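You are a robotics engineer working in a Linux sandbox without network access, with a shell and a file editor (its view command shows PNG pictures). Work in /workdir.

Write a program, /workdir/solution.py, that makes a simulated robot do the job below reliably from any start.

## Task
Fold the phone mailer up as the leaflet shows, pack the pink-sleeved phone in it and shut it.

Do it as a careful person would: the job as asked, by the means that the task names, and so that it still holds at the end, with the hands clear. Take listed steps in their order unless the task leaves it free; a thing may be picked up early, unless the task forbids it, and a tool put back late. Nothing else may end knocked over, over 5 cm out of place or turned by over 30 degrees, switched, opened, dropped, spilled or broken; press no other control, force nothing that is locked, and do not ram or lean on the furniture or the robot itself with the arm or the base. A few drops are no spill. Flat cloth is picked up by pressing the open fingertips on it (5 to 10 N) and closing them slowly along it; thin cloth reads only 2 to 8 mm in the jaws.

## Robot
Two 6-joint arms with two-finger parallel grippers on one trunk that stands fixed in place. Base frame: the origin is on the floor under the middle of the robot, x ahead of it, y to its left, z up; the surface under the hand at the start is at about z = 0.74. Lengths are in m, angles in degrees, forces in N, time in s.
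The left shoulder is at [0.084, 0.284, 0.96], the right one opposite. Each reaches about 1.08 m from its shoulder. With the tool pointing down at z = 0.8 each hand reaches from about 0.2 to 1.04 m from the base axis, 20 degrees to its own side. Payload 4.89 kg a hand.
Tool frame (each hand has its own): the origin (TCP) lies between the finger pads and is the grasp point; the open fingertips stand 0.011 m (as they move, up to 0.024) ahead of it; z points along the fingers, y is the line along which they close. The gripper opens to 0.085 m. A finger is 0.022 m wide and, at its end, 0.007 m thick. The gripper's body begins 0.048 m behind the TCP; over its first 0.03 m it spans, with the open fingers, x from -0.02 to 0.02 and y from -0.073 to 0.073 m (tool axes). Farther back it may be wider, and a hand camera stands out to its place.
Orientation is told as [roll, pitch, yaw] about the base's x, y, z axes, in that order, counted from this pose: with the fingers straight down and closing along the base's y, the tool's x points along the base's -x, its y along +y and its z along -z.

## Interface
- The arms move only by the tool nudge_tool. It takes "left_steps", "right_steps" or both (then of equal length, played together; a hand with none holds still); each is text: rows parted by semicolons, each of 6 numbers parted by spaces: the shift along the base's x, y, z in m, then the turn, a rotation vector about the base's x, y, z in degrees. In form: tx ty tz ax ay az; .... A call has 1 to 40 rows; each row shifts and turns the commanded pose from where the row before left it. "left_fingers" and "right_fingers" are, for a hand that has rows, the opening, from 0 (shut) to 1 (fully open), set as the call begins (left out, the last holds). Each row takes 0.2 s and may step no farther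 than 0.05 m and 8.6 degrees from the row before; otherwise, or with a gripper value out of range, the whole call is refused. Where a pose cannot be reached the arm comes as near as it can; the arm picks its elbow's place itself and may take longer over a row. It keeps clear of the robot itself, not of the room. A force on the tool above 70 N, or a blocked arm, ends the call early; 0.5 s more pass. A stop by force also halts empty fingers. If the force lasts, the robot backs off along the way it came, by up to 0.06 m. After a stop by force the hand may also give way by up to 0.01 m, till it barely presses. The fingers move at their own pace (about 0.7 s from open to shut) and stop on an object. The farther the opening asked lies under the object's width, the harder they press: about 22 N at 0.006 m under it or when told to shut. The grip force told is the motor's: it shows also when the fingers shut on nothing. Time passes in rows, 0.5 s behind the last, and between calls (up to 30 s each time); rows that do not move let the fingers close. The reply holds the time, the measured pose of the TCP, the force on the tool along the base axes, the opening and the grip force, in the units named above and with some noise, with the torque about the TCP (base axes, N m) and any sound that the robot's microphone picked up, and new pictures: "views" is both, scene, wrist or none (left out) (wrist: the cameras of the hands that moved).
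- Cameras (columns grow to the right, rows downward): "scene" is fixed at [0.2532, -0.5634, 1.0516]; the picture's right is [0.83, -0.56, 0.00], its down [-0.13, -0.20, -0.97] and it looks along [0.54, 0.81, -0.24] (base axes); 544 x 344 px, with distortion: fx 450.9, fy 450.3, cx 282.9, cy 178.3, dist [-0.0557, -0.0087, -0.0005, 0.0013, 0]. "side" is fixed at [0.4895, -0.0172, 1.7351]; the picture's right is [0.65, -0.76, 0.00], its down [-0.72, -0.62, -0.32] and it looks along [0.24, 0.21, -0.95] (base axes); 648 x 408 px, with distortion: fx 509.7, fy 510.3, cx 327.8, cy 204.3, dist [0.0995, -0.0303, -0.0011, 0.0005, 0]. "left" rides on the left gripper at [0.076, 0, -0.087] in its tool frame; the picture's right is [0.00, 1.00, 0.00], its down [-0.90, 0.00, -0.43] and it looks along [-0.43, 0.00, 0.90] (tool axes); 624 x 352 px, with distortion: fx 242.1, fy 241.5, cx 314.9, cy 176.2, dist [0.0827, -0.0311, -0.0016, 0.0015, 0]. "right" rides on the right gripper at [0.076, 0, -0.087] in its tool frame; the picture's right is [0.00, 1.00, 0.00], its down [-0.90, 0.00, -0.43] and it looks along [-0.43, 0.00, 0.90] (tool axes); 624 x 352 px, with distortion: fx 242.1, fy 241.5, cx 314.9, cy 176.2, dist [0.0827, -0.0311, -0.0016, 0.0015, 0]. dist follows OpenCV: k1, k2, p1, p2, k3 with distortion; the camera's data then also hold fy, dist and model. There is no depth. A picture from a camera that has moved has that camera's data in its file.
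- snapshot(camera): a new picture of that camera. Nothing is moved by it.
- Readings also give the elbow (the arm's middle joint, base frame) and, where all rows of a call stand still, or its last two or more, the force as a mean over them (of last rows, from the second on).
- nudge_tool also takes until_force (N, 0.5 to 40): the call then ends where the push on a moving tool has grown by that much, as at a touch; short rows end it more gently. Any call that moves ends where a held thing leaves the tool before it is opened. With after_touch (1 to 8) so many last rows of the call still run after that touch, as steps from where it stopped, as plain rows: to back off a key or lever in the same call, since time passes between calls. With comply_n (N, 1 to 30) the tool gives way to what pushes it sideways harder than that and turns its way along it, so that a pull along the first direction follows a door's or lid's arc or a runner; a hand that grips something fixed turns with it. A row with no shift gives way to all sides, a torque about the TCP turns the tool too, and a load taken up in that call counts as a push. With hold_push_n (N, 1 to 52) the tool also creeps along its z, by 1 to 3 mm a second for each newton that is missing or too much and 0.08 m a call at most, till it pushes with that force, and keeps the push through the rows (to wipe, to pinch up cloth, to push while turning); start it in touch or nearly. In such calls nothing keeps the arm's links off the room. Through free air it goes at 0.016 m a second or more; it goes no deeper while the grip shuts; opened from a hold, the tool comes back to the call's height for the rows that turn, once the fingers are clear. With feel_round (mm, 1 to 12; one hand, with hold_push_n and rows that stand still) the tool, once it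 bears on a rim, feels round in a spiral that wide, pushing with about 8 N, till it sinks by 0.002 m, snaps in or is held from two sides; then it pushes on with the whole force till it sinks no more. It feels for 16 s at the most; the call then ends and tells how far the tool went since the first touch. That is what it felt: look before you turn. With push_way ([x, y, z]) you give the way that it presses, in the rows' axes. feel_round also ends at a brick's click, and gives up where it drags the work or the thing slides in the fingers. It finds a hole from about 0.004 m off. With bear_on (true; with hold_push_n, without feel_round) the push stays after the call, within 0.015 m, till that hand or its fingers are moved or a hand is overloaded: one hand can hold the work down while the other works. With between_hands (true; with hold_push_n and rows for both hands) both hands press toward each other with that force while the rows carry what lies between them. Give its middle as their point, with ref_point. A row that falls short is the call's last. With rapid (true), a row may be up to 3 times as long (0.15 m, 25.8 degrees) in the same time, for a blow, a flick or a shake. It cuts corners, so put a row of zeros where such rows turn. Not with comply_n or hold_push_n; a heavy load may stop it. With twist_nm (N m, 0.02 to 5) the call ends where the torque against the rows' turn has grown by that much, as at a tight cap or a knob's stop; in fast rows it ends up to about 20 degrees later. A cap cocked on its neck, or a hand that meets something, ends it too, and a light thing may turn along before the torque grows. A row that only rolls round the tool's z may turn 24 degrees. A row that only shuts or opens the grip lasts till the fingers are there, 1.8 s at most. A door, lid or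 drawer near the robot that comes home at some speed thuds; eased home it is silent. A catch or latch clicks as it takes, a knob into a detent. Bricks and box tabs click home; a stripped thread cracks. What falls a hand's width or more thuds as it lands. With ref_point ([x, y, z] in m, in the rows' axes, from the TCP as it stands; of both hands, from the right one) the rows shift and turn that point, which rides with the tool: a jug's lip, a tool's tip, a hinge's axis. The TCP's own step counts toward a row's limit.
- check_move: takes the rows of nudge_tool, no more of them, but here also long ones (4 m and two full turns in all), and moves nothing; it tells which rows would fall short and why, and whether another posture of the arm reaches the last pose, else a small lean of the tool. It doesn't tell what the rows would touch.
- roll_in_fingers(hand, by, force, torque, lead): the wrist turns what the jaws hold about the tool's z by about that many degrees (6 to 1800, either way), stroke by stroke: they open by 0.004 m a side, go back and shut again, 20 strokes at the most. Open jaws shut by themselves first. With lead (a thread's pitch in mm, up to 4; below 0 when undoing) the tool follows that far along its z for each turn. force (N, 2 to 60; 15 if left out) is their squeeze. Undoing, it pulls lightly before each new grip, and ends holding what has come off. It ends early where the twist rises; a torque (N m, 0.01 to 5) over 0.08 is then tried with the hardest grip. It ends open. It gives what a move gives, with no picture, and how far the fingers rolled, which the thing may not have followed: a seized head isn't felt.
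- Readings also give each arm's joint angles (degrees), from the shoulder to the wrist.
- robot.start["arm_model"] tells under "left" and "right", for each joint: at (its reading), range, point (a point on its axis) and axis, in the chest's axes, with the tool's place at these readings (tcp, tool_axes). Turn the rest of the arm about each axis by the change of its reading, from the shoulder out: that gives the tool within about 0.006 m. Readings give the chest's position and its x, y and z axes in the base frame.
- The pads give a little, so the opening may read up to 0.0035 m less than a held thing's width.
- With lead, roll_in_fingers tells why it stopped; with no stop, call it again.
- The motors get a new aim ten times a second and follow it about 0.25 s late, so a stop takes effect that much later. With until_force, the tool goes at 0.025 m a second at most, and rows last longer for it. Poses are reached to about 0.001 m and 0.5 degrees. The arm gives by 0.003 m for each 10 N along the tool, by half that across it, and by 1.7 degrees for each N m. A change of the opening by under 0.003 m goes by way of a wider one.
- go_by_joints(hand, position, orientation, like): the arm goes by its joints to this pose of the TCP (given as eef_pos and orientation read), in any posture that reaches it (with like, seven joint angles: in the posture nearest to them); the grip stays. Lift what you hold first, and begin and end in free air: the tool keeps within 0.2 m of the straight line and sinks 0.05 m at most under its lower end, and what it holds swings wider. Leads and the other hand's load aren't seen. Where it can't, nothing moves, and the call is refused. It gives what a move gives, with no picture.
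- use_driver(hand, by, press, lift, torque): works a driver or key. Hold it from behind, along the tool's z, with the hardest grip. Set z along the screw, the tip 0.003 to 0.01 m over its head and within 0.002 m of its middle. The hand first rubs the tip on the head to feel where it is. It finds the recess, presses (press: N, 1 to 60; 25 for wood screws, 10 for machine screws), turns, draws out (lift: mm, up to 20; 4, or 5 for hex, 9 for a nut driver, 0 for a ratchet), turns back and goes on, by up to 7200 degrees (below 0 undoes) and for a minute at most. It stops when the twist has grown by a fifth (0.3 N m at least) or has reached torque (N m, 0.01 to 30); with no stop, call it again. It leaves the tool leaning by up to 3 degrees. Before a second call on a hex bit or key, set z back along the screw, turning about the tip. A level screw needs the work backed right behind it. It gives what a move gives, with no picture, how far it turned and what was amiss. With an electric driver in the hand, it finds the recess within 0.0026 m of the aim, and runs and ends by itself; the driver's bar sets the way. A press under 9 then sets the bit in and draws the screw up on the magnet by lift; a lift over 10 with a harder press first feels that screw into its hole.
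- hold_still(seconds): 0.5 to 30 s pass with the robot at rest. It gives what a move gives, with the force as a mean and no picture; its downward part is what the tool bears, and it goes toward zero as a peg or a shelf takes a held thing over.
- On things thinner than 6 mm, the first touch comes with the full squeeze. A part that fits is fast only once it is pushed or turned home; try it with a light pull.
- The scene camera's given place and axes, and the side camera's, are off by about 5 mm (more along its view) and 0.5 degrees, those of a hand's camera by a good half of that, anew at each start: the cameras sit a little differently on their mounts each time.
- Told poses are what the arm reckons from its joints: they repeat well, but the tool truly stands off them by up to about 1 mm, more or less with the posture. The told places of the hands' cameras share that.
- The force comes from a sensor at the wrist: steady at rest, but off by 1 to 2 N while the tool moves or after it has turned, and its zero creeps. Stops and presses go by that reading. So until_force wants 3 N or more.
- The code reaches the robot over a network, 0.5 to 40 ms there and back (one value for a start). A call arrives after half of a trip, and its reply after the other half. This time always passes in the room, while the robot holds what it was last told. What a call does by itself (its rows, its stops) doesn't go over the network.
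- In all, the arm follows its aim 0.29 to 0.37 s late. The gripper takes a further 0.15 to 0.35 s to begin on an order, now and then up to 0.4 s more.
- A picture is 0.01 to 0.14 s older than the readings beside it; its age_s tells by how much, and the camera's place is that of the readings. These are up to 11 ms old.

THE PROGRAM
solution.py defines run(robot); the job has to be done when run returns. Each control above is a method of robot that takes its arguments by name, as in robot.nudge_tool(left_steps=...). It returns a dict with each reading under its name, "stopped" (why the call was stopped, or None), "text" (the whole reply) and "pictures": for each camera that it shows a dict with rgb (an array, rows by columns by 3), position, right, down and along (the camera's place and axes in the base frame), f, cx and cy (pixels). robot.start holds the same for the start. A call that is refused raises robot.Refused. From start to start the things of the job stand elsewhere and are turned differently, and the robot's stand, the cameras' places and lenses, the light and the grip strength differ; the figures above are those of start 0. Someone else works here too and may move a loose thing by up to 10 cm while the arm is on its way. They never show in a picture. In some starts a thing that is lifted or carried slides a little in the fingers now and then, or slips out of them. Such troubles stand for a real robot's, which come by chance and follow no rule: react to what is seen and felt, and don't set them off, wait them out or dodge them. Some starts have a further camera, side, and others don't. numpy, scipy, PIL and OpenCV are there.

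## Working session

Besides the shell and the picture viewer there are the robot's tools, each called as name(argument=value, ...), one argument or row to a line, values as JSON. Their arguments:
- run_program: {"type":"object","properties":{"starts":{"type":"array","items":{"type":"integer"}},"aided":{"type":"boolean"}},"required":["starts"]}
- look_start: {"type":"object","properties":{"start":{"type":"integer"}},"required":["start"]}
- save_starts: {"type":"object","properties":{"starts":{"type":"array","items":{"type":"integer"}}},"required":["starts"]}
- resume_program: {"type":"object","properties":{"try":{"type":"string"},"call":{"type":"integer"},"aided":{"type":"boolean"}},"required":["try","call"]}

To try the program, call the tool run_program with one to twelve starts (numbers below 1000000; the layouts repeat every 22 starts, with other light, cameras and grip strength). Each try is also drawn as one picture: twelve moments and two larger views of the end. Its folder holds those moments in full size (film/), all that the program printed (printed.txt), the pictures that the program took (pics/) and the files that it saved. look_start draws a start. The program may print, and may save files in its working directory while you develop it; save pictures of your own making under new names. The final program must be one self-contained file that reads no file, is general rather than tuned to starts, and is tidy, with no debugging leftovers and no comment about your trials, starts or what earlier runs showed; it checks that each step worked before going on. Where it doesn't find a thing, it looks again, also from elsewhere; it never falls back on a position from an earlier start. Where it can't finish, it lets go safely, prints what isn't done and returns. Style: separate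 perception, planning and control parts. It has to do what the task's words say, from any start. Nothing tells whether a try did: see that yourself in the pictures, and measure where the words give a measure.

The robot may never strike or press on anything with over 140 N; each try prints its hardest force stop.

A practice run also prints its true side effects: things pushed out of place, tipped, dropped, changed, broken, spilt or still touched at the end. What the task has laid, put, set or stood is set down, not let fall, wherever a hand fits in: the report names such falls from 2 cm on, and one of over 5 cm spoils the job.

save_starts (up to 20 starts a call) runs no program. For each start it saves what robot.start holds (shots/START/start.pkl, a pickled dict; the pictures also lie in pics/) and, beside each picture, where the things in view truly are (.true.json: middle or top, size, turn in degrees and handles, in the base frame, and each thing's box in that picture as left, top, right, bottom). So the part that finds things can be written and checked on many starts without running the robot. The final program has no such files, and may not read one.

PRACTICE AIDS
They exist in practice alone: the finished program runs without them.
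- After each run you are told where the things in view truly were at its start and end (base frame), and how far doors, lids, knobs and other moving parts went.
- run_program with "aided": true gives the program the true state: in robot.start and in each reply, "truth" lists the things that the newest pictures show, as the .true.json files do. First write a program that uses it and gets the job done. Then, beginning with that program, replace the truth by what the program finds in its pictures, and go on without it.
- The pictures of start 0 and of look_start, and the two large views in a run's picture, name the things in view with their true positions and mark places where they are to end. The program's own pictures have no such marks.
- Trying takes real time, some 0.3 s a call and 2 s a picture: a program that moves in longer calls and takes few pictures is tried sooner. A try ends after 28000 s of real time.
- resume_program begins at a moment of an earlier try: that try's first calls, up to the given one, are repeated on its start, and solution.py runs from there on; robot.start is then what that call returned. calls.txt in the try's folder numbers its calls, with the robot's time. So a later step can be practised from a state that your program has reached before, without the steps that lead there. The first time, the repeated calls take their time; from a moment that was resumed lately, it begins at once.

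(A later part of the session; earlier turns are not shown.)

```bash
cd /workdir && cat src/f_job.py
```

```text
# ============================================================================
# Control: the job
# ============================================================================

class Workplace:
    """Keeps track of the mailer and the phone, and puts them where they are needed."""

    def __init__(self, robot):
        self.arms, self.cameras = Arms(robot), Cameras(robot)
        middle = np.mean([self.arms.pose(hand)[0] for hand in HANDS], 0)
        self.box = Frame((*middle[:2], TABLE_HEIGHT), 0)
        self.views = self.phone = self.table = self.stations = None
        self.stage, self.flat, self.rolled, self.resting = 0, True, [], set()

    @property
    def station(self):
        return self.stations[self.stage]

    def hands(self):
        """Both hands, the working one first."""
        if self.stations:
            return self.station.hand, other(self.station.hand)
        return sorted(HANDS, key=lambda hand: np.linalg.norm(SHOULDERS[hand] - self.box.origin))

    def travel(self, hand, pose, grip=None, speed=40):
        """Go to a pose of the base frame through free air."""
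        way = [] if self.flat else way_round(self.box, self.arms.pose(hand)[0], pose[0])
        self.arms.move(hand, [(point, pose[1]) for point in way] + [pose], grip, speed)
        self.resting.discard(hand)

    def rest(self, hand):
        """Draw the hand back toward its shoulder, out of the other one's way."""
        if hand not in self.resting:
            self.travel(hand, lookout_pose(hand, self.box.origin, 400))
            self.resting.add(hand)

    def look_from(self, hand, pose):
        self.rest(other(hand))
        self.travel(hand, pose, grip=MAX_OPENING)
        return self.look(hand)

    def look(self, hand):
        self.arms.steady(hand)
        return self.cameras.view(hand)

    def seek(self, find, views, what):
        """What `find` makes of the views; till it succeeds, the hands add views from other places."""
        lookouts = [(hand, lookout_pose(hand, self.box.origin, distance, turn))
                    for hand in self.hands() for distance in (480, 680) for turn in (0, -55, -110, 55, 110)]
        lookouts = [(hand, pose) for hand, pose in lookouts if strain(hand, [pose]) < 10]
        while (found := find(views)) is None:
            if not lookouts:
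                raise Trouble(f'{what} was not found')
            views.append(self.look_from(*lookouts.pop(0)))
        return found

    def survey(self):
        height = self.box.origin[2]
        self.views = [self.cameras.view(name) for name in (*HANDS, 'scene')]
        self.box = self.seek(lambda views: find_blank(views, height), self.views, 'the mailer')
        self.cameras.balance(self.views, self.box)
        self.table = self.seek(lambda views: find_table(views, self.box), self.views, "the table's edge")
        self.locate_box()
        self.locate_phone(self.views)
        self.stations = plan_stations(self.box, self.table, self.phone)

    def track_box(self, view, distance, angle):
        """Update the box's frame from the view; False if the box is not near where it was."""
        edges = blank_edges() if self.flat else tray_edges(self.rolled)
        frame, (agreeing,) = fit_edges([view], edges, search_edges(view, edges, self.box, distance, angle))
        if agreeing < (25 if self.flat else 12):
            return False
        self.box = frame
        if self.flat:
            self.cameras.balance([view], frame)
        return True

    def locate_box(self, hand=None):
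        """Find the box from high above, also if it has been moved."""
        def find(views):
            if self.track_box(views[-1], 40, 16) or self.track_box(views[-1], 128, 44):
                return self.box
            if self.flat and (blank := find_blank(views, self.box.origin[2])):
                self.box = blank
                return self.box if self.track_box(views[-1], 24, 8) else None
            return None

        hand = hand or self.hands()[0]
        pose = overlook_pose(hand, self.box.to_base(55 * Y))
        front = self.box.pose_to_base(inside_view())
        if not self.flat and strain(hand, [front]) < 20:
            pose = front
        self.seek(find, [self.look_from(hand, pose)], 'the mailer')

    def locate_phone(self, views):
        """Find the phone roughly in the views, then exactly from above."""
        height = self.box.origin[2]

        def find(views):
            sightings = list(filter(None, (find_phone(view, height) for view in views if view not in used)))
            used.extend(views)
            for sighting in sorted(sightings, key=lambda sighting: not sighting.whole):
                if found := self.look_at_phone(sighting.frame.origin):
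                    return found
            return None

        used = []
        self.phone = self.seek(find, views, 'the phone')

    def look_at_phone(self, near):
        """The phone's frame, if a hand sees all of it around this point."""
        for back in (70, 20, 150):
            hand = min(HANDS, key=lambda hand: np.linalg.norm(SHOULDERS[hand] - near) + 150 * (hand in self.resting))
            pose, height = overlook_pose(hand, near, back), self.box.origin[2]
            if not self.flat and (np.abs(self.box.from_base(near)[:2]) < (100, 56)).all():
                hand, pose, height = self.station.hand, self.box.pose_to_base(inside_view()), height + CARD
            sighting = find_phone(self.look_from(hand, pose), height)
            if sighting is None:
                return None
            if sighting.whole and np.linalg.norm(sighting.frame.origin - near) < 60:
                return sighting.frame
            near = sighting.frame.origin
        return None

    def is_packed(self, phone):
        corners = phone.to_base(grid([-0.5, 0.5], [-0.5, 0.5], [0]) * (PHONE_LENGTH, PHONE_WIDTH, 0))
        return (np.abs(self.box.from_base(corners)[:, :2]) < (86, 50)).all()

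    def clear_the_way(self):
        """Park the phone elsewhere if it lies where the mailer has to go, or is awkward to reach."""
        def find(views):
            table = find_table(views, self.box)
            return table and plan_parking(self.phone, table, self.box, self.stations)

        if in_the_way(self.phone, self.box, self.stations):
            self.bring_phone(self.seek(find, self.views, 'a free place for the phone'))
        elif not easy_to_pack(self.phone, self.stations) and (place := find(self.views)):
            self.bring_phone(place)

    def bring_phone(self, goal, above=80 * Z):
        """Set the phone down at the goal, coming from this point above it."""
        for _ in range(5):
            self.phone = self.look_at_phone(self.phone.origin)
            if self.phone is None:
                self.locate_phone([self.cameras.view('scene')])
            transfer = plan_transfer(self.phone, goal, sorted(HANDS, key=lambda hand: hand in self.resting))
            if transfer is None:
                raise Trouble('the phone is out of reach')
            if self.transfer_phone(*transfer, above):
                self.phone = goal
                return
        raise Trouble('the phone could not be carried')

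    def transfer_phone(self, hand, take, put, above):
        """False if the fingers missed the phone or lost it."""
        def holding():
            return abs(self.arms.opening(hand) - PHONE_WIDTH) < 5

        arms = self.arms
        self.rest(other(hand))
        self.travel(hand, raised(take, 80 * Z), grip=MAX_OPENING)
        arms.move(hand, [raised(take, 24 * Z)])
        if not arms.move(hand, [take], speed=4, until_force=7):
            arms.move(hand, [take] * 5, grip=PHONE_WIDTH - 7)
        if holding():
            arms.move(hand, [raised(take, 80 * Z)], speed=20)
        if holding():
            self.travel(hand, raised(put, above), speed=25)
        carried = holding()
        if carried:
            arms.move(hand, [raised(put, 12 * Z)], speed=12)
            carried = holding()
        if carried:
            arms.move(hand, [raised(put, -5 * Z)], speed=1.5, until_force=3.5)
        arms.move(hand, [arms.pose(hand)] * 4, grip=max(PHONE_WIDTH + 10, arms.opening(hand)))
        arms.move(hand, [raised(arms.pose(hand), 20 * Z), raised(arms.pose(hand), above)], speed=20)
        return carried

    def settle(self, slack=5):
        """Bring the box to the stage's station, unless the arms can work nearly as well where it lies."""
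        def cost(frame):
            return cost_at(frame, self.stations, self.stage, self.table.edge)

        best = cost(self.station.frame) if self.flat else np.inf
        for stroke in range(24):
            if cost(self.box) < best + (4 + stroke if stroke else slack):
                return
            goal = Frame((*self.station.frame.origin[:2], self.box.origin[2]), self.station.frame.yaw)
            self.locate_box(self.drag(goal) if self.flat else self.carry(goal))
        raise Trouble('the mailer could not be brought within reach')

    def drag(self, goal):
        hand, poses, end = plan_drag(self.box, goal, self.table.edge, self.hands())
        self.rest(other(hand))
        self.travel(hand, raised(poses[0], 70 * Z), grip=MAX_OPENING)
        self.arms.touch_down(hand, self.box.origin[2] + CARD, 11)
        level = self.arms.pose(hand)[0][2]
        self.arms.move(hand, [(vec(*point[:2], level), axes) for point, axes in poses[1:]], speed=12)
        self.arms.shift(hand, 12 * Z, speed=6)
        self.arms.shift(hand, 60 * Z)
        self.box = end
        return hand

    def carry(self, goal):
        hand, poses, end = plan_carry(self.box, goal, self.hands())
        self.rest(other(hand))
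        self.travel(hand, raised(poses[0], 90 * Z), grip=40)
        self.arms.move(hand, [poses[0]], speed=15)
        self.arms.move(hand, [poses[0]] * 4, grip=0)
        if self.arms.opening(hand) > 1.5:
            self.arms.move(hand, [raised(pose, 16 * Z) for pose in poses], speed=12)
            self.arms.move(hand, [poses[-1]], speed=4)
            self.box = end
        self.arms.move(hand, [self.arms.pose(hand)] * 3, grip=30)
        self.arms.shift(hand, 90 * Z, speed=20)
        return hand

    def calibrate(self):
        """Feel the table's height, and learn from the flat blank how the working hands' cameras sit."""
        roles = {station.hand: station.side for station in self.stations[::-1]}
        for _ in range(3):
            self.settle()
            views, heights = [], []
            for hand, side in roles.items():
                views += [self.look_from(hand, pose) for pose in map(self.box.pose_to_base, survey_poses(side))
                          if strain(hand, [pose]) < 20]
                self.travel(hand, self.box.pose_to_base((vec(40 * side, 0, 60), attitude(FRONT))), grip=0)
                heights.append(self.arms.touch_down(hand, self.box.origin[2] + CARD, 5) - CARD)
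                self.arms.shift(hand, 80 * Z)
            self.cameras.balance(views, self.box)
            frame = Frame((*self.box.origin[:2], np.mean(heights)), self.box.yaw)
            frame, agreeing = fit_edges(views, blank_edges(), search_edges(views[0], blank_edges(), frame, 16, 4), True)
            if min(agreeing) > 30:
                self.box = frame
                self.cameras.mounts.update({view.name: view.mount for view in views})
                return
            self.locate_box()
        raise Trouble("the blank's edges could not be measured")


class Job(Workplace):
    """The folds, each with a check, while the other hand pins the box down."""

    def __init__(self, robot):
        super().__init__(robot)
        self.holder = None

    def steps(self):
        """What is to be done, in the leaflet's order."""
        ears, side = ('fold in two ears', self.fold_ears), ('roll and lock a side wall', self.roll_side)
        wing = ('fold a wing of the lid', self.fold_wing)
        turns = [('go to the other side', partial(self.begin_stage, stage)) for stage in range(PACKING)]
        return [('find the mailer and the phone', self.survey), ('make room', self.clear_the_way),
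                ('lay the blank within reach', self.calibrate),
                ('raise the back wall', partial(self.raise_wall, back_wall_fold, back_wall_hold)),
                ('raise the front wall', partial(self.raise_wall, front_wall_fold, front_wall_hold)),
                ears, turns[1], ears, side, turns[2], side, wing, turns[3], wing,
                ('fold the tuck flap', self.fold_flap), ('pack the phone', self.pack_phone),
                ('shut the lid', self.shut_lid)]

    # ---- the working hand

    def work(self, *moves):
        for move in moves:
            self.arms.move(self.station.hand, list(map(self.box.pose_to_base, move.poses)), move.grip, move.speed)
            if move.dwell:
                self.arms.wait(move.dwell)

    def felt(self):
        """The force on the working hand, in the box's axes."""
        return self.arms.force(self.station.hand) @ self.box.axes

    def park(self, pose=None, grip=0):
        """Take the working hand to its parking place, and turn it there like the pose."""
        hand = self.station.hand
        point, axes = self.box.pose_to_base(park_pose(self.station.side))
        if hand in self.resting or self.holder is None:
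            self.travel(hand, (point, axes), grip)
        present = self.arms.pose(hand)[1]
        self.arms.move(hand, [(point, present), (point, axes if pose is None else self.box.axes @ pose[1])], grip)

    def perform(self, moves):
        """Work through moves that begin afresh from the parking place."""
        self.park(moves[0].poses[0], moves[0].grip)
        self.work(*moves)

    def easiest(self, fold):
        """The variant of a fold in the fingers that the working arm reaches better."""
        side, hand = self.station.side, self.station.hand
        return min((fold(side, flip) for flip in (0, 180)), key=lambda variant: strain(
            hand, poses_via(park_pose(side)[0], sum(variant, [])), self.box))

    # ---- the holding hand

    def hold(self, kind):
        """Pin the box down with this kind of hold, and measure where it then lies."""
        if self.holder and self.holder[1] is kind:
            return
        for _ in range(6):
            self.release()
            self.park()
            if not self.track_box(self.look(self.station.hand), 24, 8):
                self.locate_box()
            before = self.box
            self.settle(slack=22)
            if self.box is before and self.pin(kind):
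                seen = self.track_box(self.cameras.view(self.station.hand), 12, 4)
                distance, angle = self.box.gap(before)
                if seen and distance < 6 and angle < 3:
                    return
        raise Trouble('the box could not be held')

    def pin(self, kind):
        """False if the holding finger does not bear where the box should be."""
        arms, hand, hold = self.arms, other(self.station.hand), kind(self.station.side)
        above, near, down = (self.box.pose_to_base(move.poses[0]) for move in hold_moves(hold))
        self.travel(hand, (self.box.to_base(wait_point(self.station.side)), above[1]), grip=0)
        arms.steady(hand)
        self.holder = hand, kind
        arms.move(hand, [above])
        arms.move(hand, [near], speed=10)
        zero = arms.force(hand)
        arms.move(hand, [down], speed=3)
        arms.press(hand, self.box.axes @ hold.force, zero)
        return abs(arms.measured(hand)[0][2] - (down[0][2] + 3)) < 3.5 and (arms.force(hand) - zero)[2] > 20

    def release(self):
        if self.holder:
            (hand, kind), self.holder = self.holder, None
            above, axes = self.box.pose_to_base(hold_moves(kind(self.station.side))[0].poses[0])
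            point = self.arms.measured(hand)[0]
            self.arms.move(hand, [(point, axes), (point + 12 * Z, axes)], speed=8)
            self.arms.move(hand, [(above, axes), (self.box.to_base(wait_point(self.station.side)), axes)])

    # ---- the steps

    def begin_stage(self, stage):
        self.park()
        self.release()
        self.stage = stage
        self.settle()

    def lift_edge(self, lift):
        """Lift a panel by its edge, far enough that it stays a little raised."""
        for force in lift.force * vec(1, 1.15, 1.3):
            self.perform([lift.approach()])
            zero, squeeze = self.felt(), 0.3 * force
            for _ in range(5):
                self.work(Move([lift.pose(0, squeeze)], speed=5))
                missing = force - (self.felt() - zero) @ lift.normal
                if abs(missing) < 1.5:
                    break
                squeeze += np.clip(0.42 * missing, -3, 3)
            self.work(lift.lift(squeeze))
            loaded = self.felt()
            self.work(lift.leave())
            if np.linalg.norm(self.felt() - loaded) > 2.5:
                return
        raise Trouble('the finger kept losing the edge')

    def overfold(self, overfold):
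        """Press the wall till it truly is at the overfold's angle; False if no wall is felt."""
        hand, angle, zero = self.station.hand, overfold.top + 6, self.felt()
        self.work(overfold.sweep(overfold.start, angle))
        for _ in range(4):
            missing = overfold.top - overfold.wall_angle(self.box.pose_from_base(self.arms.measured(hand)))
            if missing < 1.5 or angle > overfold.top + 24:
                break
            self.work(Move([overfold.pose(angle + min(5, 0.7 * missing)), overfold.pose(angle + min(10, 1.4 * missing))]))
            angle += min(10, 1.4 * missing)
        pressed = np.linalg.norm(self.felt() - zero) > 5
        if pressed:
            self.arms.wait(25)
        self.work(overfold.sweep(angle, 75))
        return pressed

    def raise_wall(self, kind, hold):
        self.hold(hold)
        self.flat = False
        fold = kind(self.station.side)
        for _ in range(3):
            self.lift_edge(fold.lift)
            zero = self.felt()
            self.work(*fold.rise)
            if np.linalg.norm(self.felt() - zero) > 14:
                raise Trouble('the wall jams instead of rising')
            raised_up = self.overfold(fold.overfold)
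            self.work(fold.leave)
            if raised_up:
                return
        raise Trouble('the wall did not rise')

    def fold_ears(self):
        """Sweep both ears of the side in, till each can be felt standing where the side wall will cover it."""
        self.hold(main_hold(self.stage))
        ends = [-1, 1]
        for _ in range(3):
            for end in ends:
                self.perform(ear_moves(self.station.side, end))
            ends = [end for end in (1, -1) if not self.press_ear(end)]
            if not ends:
                return
        raise Trouble('an ear did not stay folded')

    def press_ear(self, end):
        approach, press, leave = upright_moves(self.station.side, end)
        self.perform([approach])
        zero = self.felt()
        self.work(press)
        felt = (self.felt() - zero)[2] > 2.5
        self.work(leave)
        return felt

    def roll_side(self):
        self.hold(base_hold)
        side = self.station.side
        self.lift_edge(side_lift(side))
        self.work(*side_raise_moves(side))
        clicks = self.arms.clicks
        upright = False
        for _ in range(3):
            self.perform([Move([astride_side(side, 115, 90, 0, 35)], grip=35)] if upright else side_roll_moves(side))
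            self.pinch_side()
            upright = self.seat_side()
            if upright and self.arms.clicks >= clicks + 2:
                self.rolled.append(side)
                return
        raise Trouble("the side wall's tabs did not click into their slots")

    def pinch_side(self):
        """Pinch the side wall together; where its tabs drag on the base, lift them a little."""
        moves = side_pinch_moves(self.station.side)
        self.work(*moves)
        pose = moves[-1].poses[-1]
        for _ in range(3):
            if self.arms.opening(self.station.hand) > 11:
                pose = raised(pose, 2.5 * Z)
                self.work(Move([pose] * 3, grip=0))
        self.work(Move([pose] * 3, grip=13), Move([pose] * 3, grip=24), Move([raised(pose, 80 * Z)]))

    def seat_side(self):
        """Press on the side wall; False if its top is not felt."""
        over, near, down, leave = side_seat_moves(self.station.side)
        self.perform([over, near])
        zero = self.felt()
        self.work(down)
        felt = (self.felt() - zero)[2] > 5
        self.work(leave)
        return felt

    def fold_in_fingers(self, fold):
        self.hold(base_hold)
        for _ in range(3):
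            take, rest = self.easiest(fold)
            self.perform(take)
            if 1.5 < self.arms.opening(self.station.hand) < 5:
                return self.work(*rest)
            self.work(Move(take[-1].poses, grip=take[0].grip), Move(take[0].poses[::-1]))
        raise Trouble('the fingers did not get hold of the panel')

    def fold_wing(self):
        self.fold_in_fingers(wing_fold)

    def fold_flap(self):
        self.fold_in_fingers(flap_fold)

    def pack_phone(self):
        self.begin_stage(PACKING)
        for _ in range(3):
            goal = Frame(self.box.to_base(vec(0, -3, CARD)), self.box.yaw)
            self.bring_phone(goal, self.box.axes @ vec(0, -25, 80))
            if (phone := self.look_at_phone(goal.origin)) and self.is_packed(phone):
                return
        raise Trouble('the phone does not lie in the box')

    def shut_lid(self):
        side = self.station.side
        for _ in range(3):
            self.hold(rim_hold)
            self.perform(shutting(side).swing)
            self.tuck_flap()
            self.work(*shutting(side).press)
            self.park()
            self.release()
            self.rest(other(self.station.hand))
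            self.arms.wait(5)
            view = self.look(self.station.hand)
            if self.track_box(view, 24, 8) and looks_shut(view, self.box, side):
                return
        raise Trouble('the lid does not stay shut')

    def tuck_flap(self):
        """Lower the flap inside of the front wall; where it lands on the wall, bend it further."""
        zero = self.felt()
        for lead in (3, 7, 11):
            tuck = shutting(self.station.side, lead).tuck
            self.work(tuck)
            if (self.felt() - zero)[2] < 10:
                return
            self.work(tuck._replace(poses=tuck.poses[::-1]))
        raise Trouble('the flap does not go into the box')

    def let_go(self):
        """Leave everything lying, with both hands clear."""
        first, second = self.hands()
        for action in (partial(self.withdraw, first), partial(self.rest, first), self.release,
                       partial(self.withdraw, second), partial(self.rest, second)):
            with suppress(Trouble, self.arms.robot.Refused):
                action()

    def withdraw(self, hand):
        """Set down or let go of what the hand holds, and raise it above the lid."""
        arms = self.arms
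        if arms.opening(hand) > arms.grip[hand] + 1.5:
            if arms.opening(hand) > PHONE_WIDTH - 5:
                arms.shift(hand, -TRAVEL_HEIGHT * Z, speed=5, until_force=4)
            arms.move(hand, [arms.measured(hand)] * 4, grip=min(arms.opening(hand) + 12, MAX_OPENING))
        height = arms.pose(hand)[0][2] - self.box.origin[2]
        if height < TRAVEL_HEIGHT - 5:
            arms.shift(hand, (TRAVEL_HEIGHT - height) * Z, speed=15)


def run(robot):
    job = Job(robot)
    todo = job.steps()
    try:
        while todo:
            todo[0][1]()
            todo.pop(0)
        print('The phone is packed and the mailer is shut.')
    except (Trouble, robot.Refused) as trouble:
        print(f'Stopped: {trouble}. Not done: {"; ".join(name for name, _ in todo)}.')
    job.let_go()
```

```bash
cd /workdir && cat src/z_dbg.py dev/cases.py dev/shutview.py dev/off.py; ls runs | tail -14; ls runs/051_start45 | head -50
```

```text
# ---------------------------------------------------------------- practice only
import base64, pickle, traceback
np.set_printoptions(precision=1, suppress=True, linewidth=200)
STATE = None
STOP_AT = 99
VERBOSE = 0


class Spy:
    def __init__(s, robot):
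        s.r, s.start, s.Refused, s.n, s.truth, s.fresh, s.old = robot, robot.start, robot.Refused, 0, {}, set(), {}
        s.note(robot.start); s.logged = {}

    def note(s, rep):
        tr = rep.get('truth') or []
        s.fresh = {t['name'] for t in tr} if rep.get('pictures') else s.fresh
        s.truth.update({t['name']: t for t in tr})
        return rep

    def call(s, name, **a):
        s.n += 1
        rep = s.note(getattr(s.r, name)(**a))
        for l in rep['text'].split('\n'):
            if l.startswith('heard') or l.startswith('stopped') and 'until_force' not in a and 'left the tool' not in l or 'short' in l:
                print('   !!%d' % s.n, l.replace('the commanded pose is now the measured one', '')[:90])
        s.log(name, a, rep)
        return rep

    def log(s, name, a, rep):
        j = s.job; out = '%d %s' % (s.n, name[0])
        if name != 'snapshot':
            A = Arms.__new__(Arms); A.reading = rep
            hs = [h for h in HANDS if h + '_steps' in a] or (j.hands()[:1])
            out += ' %s%s F%s o%.0f H%s' % (hs[0][0], fm(j.box.from_base(A.measured(hs[0])[0])), fm(A.force(hs[0]) @ j.box.axes), A.opening(hs[0]), fm(A.force(other(hs[0])) @ j.box.axes))
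        for t in rep.get('truth') or []:
            n = t['name']
            if 'now' in t and abs(t['now'] - s.logged.get(n, 0)) > 1.5:
                s.logged[n] = t['now']; out += ' %s=%.0f' % (''.join(w[0] for w in n[13:].split()).upper(), t['now'])
        if name == 'snapshot': out += ' ' + s.err(j)
        if rep.get('stopped'): out += ' STOP ' + rep['stopped'][:60]
        open('log.txt', 'a').write(out + '\n')

    def nudge_tool(s, **a): return s.call('nudge_tool', **a)
    def hold_still(s, **a): return s.call('hold_still', **a)
    def snapshot(s, **a): return s.call('snapshot', **a)

    def frame(s):
        m = s.truth.get('phone mailer')
        if not m: return None
        L = {'front wall': (0, -59), 'back wall': (0, 59), 'left outer wall': (-103, 0), 'right outer wall': (103, 0)}
        P = [(L[n[13:]], t['pivot'][:2]) for n, t in s.truth.items() if n[13:] in L and n in s.fresh] + [((0, 0), m['centre'][:2])]
        a = np.array([complex(*p[0]) for p in P]) / 1000; c = np.array([complex(*p[1]) for p in P])
        r = ((c - c.mean()) * np.conj(a - a.mean())).sum() + 1e-2 * np.exp(1j * np.radians(m['yaw'])); r /= abs(r); o = c.mean() - r * a.mean()
        return Frame((o.real * 1000, o.imag * 1000, 740), np.degrees(np.angle(r)))

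    def angles(s, job):
        if 'truth' not in s.start and not s.truth: return ''
        try: s.snapshot(camera=s.__dict__.get('cam', 'side'))
        except s.Refused: s.cam = 'scene'; s.n -= 1; s.snapshot(camera='scene')
        ch = []
        for n in sorted(s.fresh):
            t = s.truth[n]
            if 'now' in t and abs(t['now'] - s.old.get(n, 0)) > 1.5:
                s.old[n] = t['now']; ch.append('%s=%.0f' % (''.join(w[0] for w in n[13:].split()).upper(), t['now']))
        return s.err(job) + ' ' + ' '.join(ch)

    def err(s, job):
        f = s.frame()
        return '' if f is None else 'err(%.1f %.1f %.1f)' % (*f.from_base(job.box.origin)[:2], wrap(job.box.yaw - f.yaw))


def fm(v): return '(' + ' '.join('%.1f' % x for x in v) + ')'


_fit = fit_edges
def fit_edges(*a):
    out = _fit(*a); fit_edges.n = out[1]
    return out


class Debug(Job):
    def track_box(s, view, d, a):
        fr = lambda f: f and (f.origin, f.yaw)
        case = [view.name, {k: v for k, v in view.picture.items()}, view.mount, view.grey, fr(s.box), s.flat, list(s.rolled), d, a, fr(s.spy.frame())]
        ok = super().track_box(view, d, a)
        pickle.dump(case + [ok, fr(s.box)], open('case%04d.pkl' % (s.spy.n * 4 + (d > 100) + 2 * (d > 30)), 'wb'))
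        if VERBOSE or not ok: print('   track%d' % s.spy.n, view.name[0], d, fit_edges.n, ok, s.spy.err(s))
        return ok

    def work(s, *moves):
        for m in moves:
            if s.step == 3 and VERBOSE and len(m.poses) == 6 and m.speed == 15:
                for p in m.poses: super().work(Move([p], speed=15))
            elif s.step == 16 and VERBOSE and len(m.poses) > 10:
                for i in range(0, len(m.poses), 2): super().work(Move(m.poses[i:i + 2], speed=m.speed))
            else:
                super().work(m)
            if VERBOSE > 1:
                s.spy.angles(s)

    def pin(s, kind):
        ok = super().pin(kind); h = s.holder[0]
        if VERBOSE or not ok: print('   pin', ok, fm(s.box.from_base(s.arms.measured(h)[0])), fm(s.arms.force(h) @ s.box.axes))
        return ok

    def hold(s, kind):
        n = s.spy.n; super().hold(kind)
        if s.spy.n > n and s.spy.truth:
            old = dict(s.spy.old); s.spy.angles(s); s.spy.old = old

    def press_ear(s, end):
        ok = super().press_ear(end)
        if not ok: print('   ear not felt', end, s.spy.angles(s))
        return ok

    def is_packed(s, phone):
        print('   in box', fm(s.box.from_base(phone.origin)), '%.1f' % ((phone.yaw - s.box.yaw + 90) % 180 - 90))
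        return super().is_packed(phone)

    def drag(s, goal):
        if VERBOSE: print('   drag', fm(s.box.gap(goal)))
        return super().drag(goal)

    def carry(s, goal):
        if VERBOSE: print('   carry', fm(s.box.gap(goal)))
        return super().carry(goal)

    def transfer_phone(s, hand, take, put, above):
        t = s.spy.truth.get('pink-sleeved phone')
        ok = super().transfer_phone(hand, take, put, above)
        print('   phone', hand, ok, fm(s.phone.origin), t and fm([*(s.phone.origin[:2] - 1000 * vec(*t['centre'][:2])), (s.phone.yaw - t['yaw']) % 180 - 90]))
        return ok


def run(robot):
    spy = Spy(robot); job = Debug(spy); job.spy = spy; spy.job = job; first = 0
    if STATE:
        first, spy.n, spy.old, mine, arms, cams = pickle.loads(base64.b64decode(STATE))
        tables = mine.pop('table')
        mine['box'], mine['phone'] = (f and Frame(*f) for f in (mine['box'], mine['phone']))
        frames = {}
        mine['stations'] = mine['stations'] and [Station(frames.setdefault(k, Frame(*f)), a, b) for k, f, a, b in mine['stations']]
        mine['holder'] = mine['holder'] and (mine['holder'][0], globals()[mine['holder'][1]])
        job.table = tables and Table(Frame(*tables[0]), *tables[1:], None)
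        job.__dict__.update(mine); job.arms.__dict__.update(arms); job.cameras.__dict__.update(cams)
    todo = job.steps(); states = {}
    try:
        for i, (name, f) in list(enumerate(todo))[first:STOP_AT]:
            fr = lambda f: f and (f.origin, f.yaw)
            mine = {k: v for k, v in job.__dict__.items() if k not in ('arms', 'cameras', 'views', 'spy')}
            mine.update(box=fr(job.box), phone=fr(job.phone), table=job.table and (fr(job.table.edge), job.table.first, job.table.last),
                        stations=job.stations and [(id(x.frame), fr(x.frame), x.side, x.hand) for x in job.stations], holder=job.holder and (job.holder[0], job.holder[1].__name__))
            states[i] = spy.n, pickle.dumps((i, spy.n, spy.old, mine, {k: v for k, v in job.arms.__dict__.items() if k not in ('robot', 'reading')}, {k: v for k, v in job.cameras.__dict__.items() if k != 'robot'}))
            pickle.dump(states, open('states.pkl', 'wb'))
            n0 = spy.n; job.step = i; open('log.txt', 'a').write('# %d %s\n' % (i, name)); f()
            if i == 0: print('plan', *['%s%+d %s' % (x.hand[0], x.side, fm([*x.frame.origin[:2], x.frame.yaw])) for j, x in enumerate(job.stations) if j == 0 or x.frame is not job.stations[0].frame])
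            if i == 2: print('calib', fit_edges.n, 'z %.1f' % job.box.origin[2], *[k[0] + fm(v) for k, v in job.cameras.mounts.items()])
            if spy.truth and 'other side' not in name and i > 1: print('%d@%d' % (i, n0), name.split()[-2], name.split()[-1], spy.angles(job))
        print('DONE t=%.0f' % job.arms.reading['time_s'])
    except (Trouble, robot.Refused) as trouble:
        print('TROUBLE in step', i, '@%d' % n0, name, 'call', spy.n, ':', trouble, spy.angles(job))
    job.let_go()
# cases.py RUNGLOB [draw case numbers] : re-run the tracker on the recorded cases
exec(open('/workdir/dev/off.py').read())
I=[]; show=[int(a) for a in sys.argv[2:]]
for d in sorted(glob.glob('/workdir/runs/%s*'%sys.argv[1])):
    out=[]
    for f in sorted(glob.glob(d+'/case*.pkl')):
        n=int(f[-8:-4])//4
        if show and n not in show: continue
        name,pic,mount,grey,prior,flat,rolled,dist,ang,truth,ok,res=pickle.load(open(f,'rb'))
        v=View(name,pic,mount,grey); e=blank_edges() if flat else tray_edges(rolled)
        fr,a=fit_edges([v],e,search_edges(v,e,Frame(*prior),dist,ang))
        err=(*Frame(*truth).from_base(fr.origin)[:2],wrap(fr.yaw-truth[1])) if truth else (0,0,0)
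        out.append('%d%s[%d](%.1f %.1f %.1f)'%(n,'F' if flat else 'T%d'%len(rolled),a[0],*err))
        if show: I.append(draw(v,e,fr))
    print(d[-11:],*out)
if I: cv2.imwrite('/workdir/tmp/v.png',np.vstack(I))
# shutview.py RUN.. : the last tracker case of each run with the probes of looks_shut
exec(open('/workdir/dev/off.py').read())
I=[]
for r in sys.argv[1:]:
    r,_,k=r.partition(':')
    d=glob.glob('/workdir/runs/%s*'%r)[0]
    f=sorted(glob.glob(d+'/case*.pkl'))[-1] if not k else glob.glob(d+'/case%04d.pkl'%(int(k)*4))[0]
    name,pic,mount,grey,prior,flat,rolled,dist,ang,truth,ok,res=pickle.load(open(f,'rb'))
    v=View(name,pic,mount,grey); box=Frame(*res); side=int(np.sign(box.from_base(v.camera()[0])[0]))
    print(r,f[-12:],side,ok,looks_shut(v,box,side))
    im=np.ascontiguousarray(np.asarray(pic['rgb'])[...,::-1]).astype(np.uint8)
    I.append(np.hstack([im,np.where(v.card[...,None],im,im//4)]))
cv2.imwrite('/workdir/tmp/v.png',np.vstack(I))
import pickle,json,time,sys,glob
exec(''.join(open(f).read() for f in sorted(glob.glob('/workdir/src/[a-f]_*.py'))))
np.set_printoptions(precision=1,suppress=True,linewidth=200)
def rundir(r): return glob.glob('/workdir/runs/%s*'%r)[0]
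def state(r,i):
    S=pickle.load(open(rundir(r)+'/states.pkl','rb')); _,n,old,mine,arms,cams=pickle.loads(S[i][1]); return Frame(*mine['box']),mine,cams
def load(r,n,cams):
    f=glob.glob(rundir(r)+'/pics/%03d_*.png'%n)[0]; name=f[:-4].split('_')[-1]
    p=json.load(open(f[:-4]+'.json')); p['rgb']=cv2.imread(f)[...,::-1]
    return View(name,p,cams['mounts'].get(name,np.zeros(6)),cams['greys'].get(name))
def pix(v,P):
    h,w=v.lit.shape; u,vv=np.meshgrid(np.arange(w),np.arange(h)); return np.c_[v.sample(u,P),v.sample(vv,P)]
def draw(v,edges,frame,scale=2):
    im=cv2.resize(np.ascontiguousarray(v.picture['rgb'][...,::-1]),None,fx=scale,fy=scale); im=cv2.convertScaleAbs(im,alpha=1.5)
    found,hs,rays=trace_edges(v,edges,frame,3); pos,ax=v.camera(); P=pix(v,frame.to_base(v.silhouette(edges,frame)))
    for p in P:
        if np.isfinite(p).all(): cv2.circle(im,tuple(((p+.5)*scale).astype(int)),1,(0,0,255),-1)
    for p in pix(v,pos+rays@ax):
        if np.isfinite(p).all(): cv2.circle(im,tuple(((p+.5)*scale).astype(int)),1,(0,255,0),-1)
    return im
050_start42
050_start55
051_start44
051_start45
051_start46
051_start47
051_start51
051_start54
051_start55
051_start57
051_start70
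051_start72
051_start77
051_start87
calls.txt
case0030.pkl
case0090.pkl
case0134.pkl
case0304.pkl
case0336.pkl
case0424.pkl
case0460.pkl
case0544.pkl
case0580.pkl
case0688.pkl
case0724.pkl
case1036.pkl
case1072.pkl
case1316.pkl
case1352.pkl
case1556.pkl
case1592.pkl
case1680.pkl
case1696.pkl
case1710.pkl
case1711.pkl
case1722.pkl
case1756.pkl
case1840.pkl
case1856.pkl
case1870.pkl
case1871.pkl
case1882.pkl
case1930.pkl
case1931.pkl
case1942.pkl
case1956.pkl
case1970.pkl
case1971.pkl
case1982.pkl
case2016.pkl
case2100.pkl
film
film.png
log.txt
pics
printed.txt
solution.py
states.pkl
```

```bash
cd /workdir && python3 dev/shutview.py 051_start45:420 051_start46:440 && cp tmp/v.png tmp/v1.png; for s in 70 87 77; do ls runs/051_start$s/case*.pkl | tail -8 | xargs -n1 basename | tr '\n' ' '; echo; done; for s in 45 46 70 87 77; do tail -n 12 runs/051_start$s/printed.txt | cut -c1-150; echo; done
```

```text
051_start45 case1680.pkl -1 False True
051_start46 case1760.pkl -1 False True
case1632.pkl case1720.pkl case1736.pkl case1772.pkl case1856.pkl case1872.pkl case1908.pkl case1992.pkl 
case1744.pkl case1832.pkl case1848.pkl case1884.pkl case1968.pkl case1984.pkl case2020.pkl case2104.pkl 
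case1788.pkl case1872.pkl case1888.pkl case1924.pkl case2008.pkl case2024.pkl case2060.pkl case2144.pkl 
   track427 l 128 [0] False err(0.0 4.8 -2.0)
   track460 l 24 [0] False err(-1.6 -7.8 -3.4)
   track464 l 24 [0] False err(-1.6 -7.8 -3.4)
   track467 l 40 [0] False err(-1.6 -7.7 -3.4)
   track467 l 128 [0] False err(-1.6 -7.7 -3.4)
   track482 l 40 [0] False err(1.6 6.2 -2.2)
   track482 l 128 [0] False err(1.6 6.2 -2.2)
   track489 l 24 [0] False err(-0.4 -6.7 -0.4)
   track492 l 40 [0] False err(-0.4 -6.5 -0.3)
   track492 l 128 [0] False err(-0.4 -6.5 -0.3)
   track525 l 24 [0] False err(0.0 4.2 -6.2)
TROUBLE in step 16 @385 shut the lid call 525 : the lid does not stay shut err(0.0 4.2 -6.2) BW=91 L=91 TF=89

   in box (0.3 -2.5 3.0) 1.4
15@385 the phone err(1.6 0.8 -0.2) TF=45
   track440 l 24 [0] False err(0.4 4.3 -1.5)
   track444 l 24 [0] False err(0.4 4.3 -1.5)
   track447 l 40 [0] False err(0.4 4.3 -1.5)
   track447 l 128 [0] False err(0.4 4.3 -1.5)
   track480 l 24 [0] False err(0.5 -8.0 -2.9)
   track484 l 24 [0] False err(0.5 -8.0 -2.9)
   track487 l 40 [0] False err(0.5 -7.9 -2.8)
   track487 l 128 [0] False err(0.5 -7.9 -2.8)
   track520 l 24 [0] False err(1.2 5.1 -7.6)
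TROUBLE in step 16 @406 shut the lid call 520 : the lid does not stay shut err(1.2 5.1 -7.6) BW=91 FW=89 L=89 TF=90

7@160 two ears err(-1.2 2.7 0.1) RBE=100 RFE=94
   !!219 heard: click, click
8@193 side wall err(-3.0 3.1 -0.2) RBE=90 RFE=90 RIW=90 ROW=90 RWT=90
   !!290 heard: click, click
10@243 side wall err(-0.2 0.2 -0.3) LBE=90 LFE=90 LIW=91 LOW=90 LWT=88
11@293 the lid err(0.3 -0.1 -0.2) LLW=100 L=-22
13@324 the lid err(-1.2 1.7 -0.6) RLW=101
14@355 tuck flap err(-1.7 1.6 -0.5) BW=85
   phone left True (322.2 658.5 739.2) (-2.8 0.5 0.1)
   in box (0.7 -0.0 3.0) -0.3
15@363 the phone err(-0.2 2.6 -0.3) L=-24 TF=45
TROUBLE in step 16 @395 shut the lid call 498 : the lid does not stay shut err(-0.6 2.5 -0.4) BW=91 FW=88 L=89 TF=90

7@191 two ears err(0.1 -0.5 -0.2) LBE=96 LFE=95
   !!256 heard: click, click
8@224 side wall err(-0.0 -0.0 -0.1) LBE=90 LFE=90 LIW=90 LOW=89 LWT=89
   !!314 heard: click, click
10@273 side wall err(-0.4 1.2 -0.3) RBE=90 RFE=90 RIW=90 ROW=90 RWT=90
11@322 the lid err(-0.8 1.2 -0.3) L=-23 RLW=101
13@353 the lid err(1.8 -0.6 -0.0) LLW=101
14@384 tuck flap err(2.1 -0.7 0.1) BW=84 L=-22
   phone right True (490.5 -631.5 739.9) (-2.5 2.5 -0.3)
   in box (-1.0 -3.0 3.0) -0.2
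15@392 the phone err(0.6 0.1 -0.2) TF=45
TROUBLE in step 16 @423 shut the lid call 526 : the lid does not stay shut err(1.2 -0.3 -0.3) BW=91 L=90 TF=90

   !!262 heard: click, click
8@235 side wall err(-1.3 0.4 -0.1) RBE=90 RFE=90 RIW=89 ROW=90 RWT=90
   !!330 heard: click, click
10@284 side wall err(3.3 -0.5 0.2) LBE=90 LFE=90 LIW=91 LOW=90 LWT=88
11@333 the lid err(3.2 -0.6 0.4) BW=89 LLW=101 L=-25
13@364 the lid err(-1.8 -0.2 -0.4) RLW=101
14@395 tuck flap err(-2.0 -0.2 -0.5) BW=85 L=-22
   phone right True (294.5 -726.5 739.8) (0.5 -2.5 0.0)
   in box (2.9 -2.4 3.0) 0.1
15@403 the phone err(-1.0 0.0 0.3) TF=45
16@434 the lid err(-1.0 0.8 0.2) BW=91 FW=89 L=90 TF=90
DONE t=1133
```

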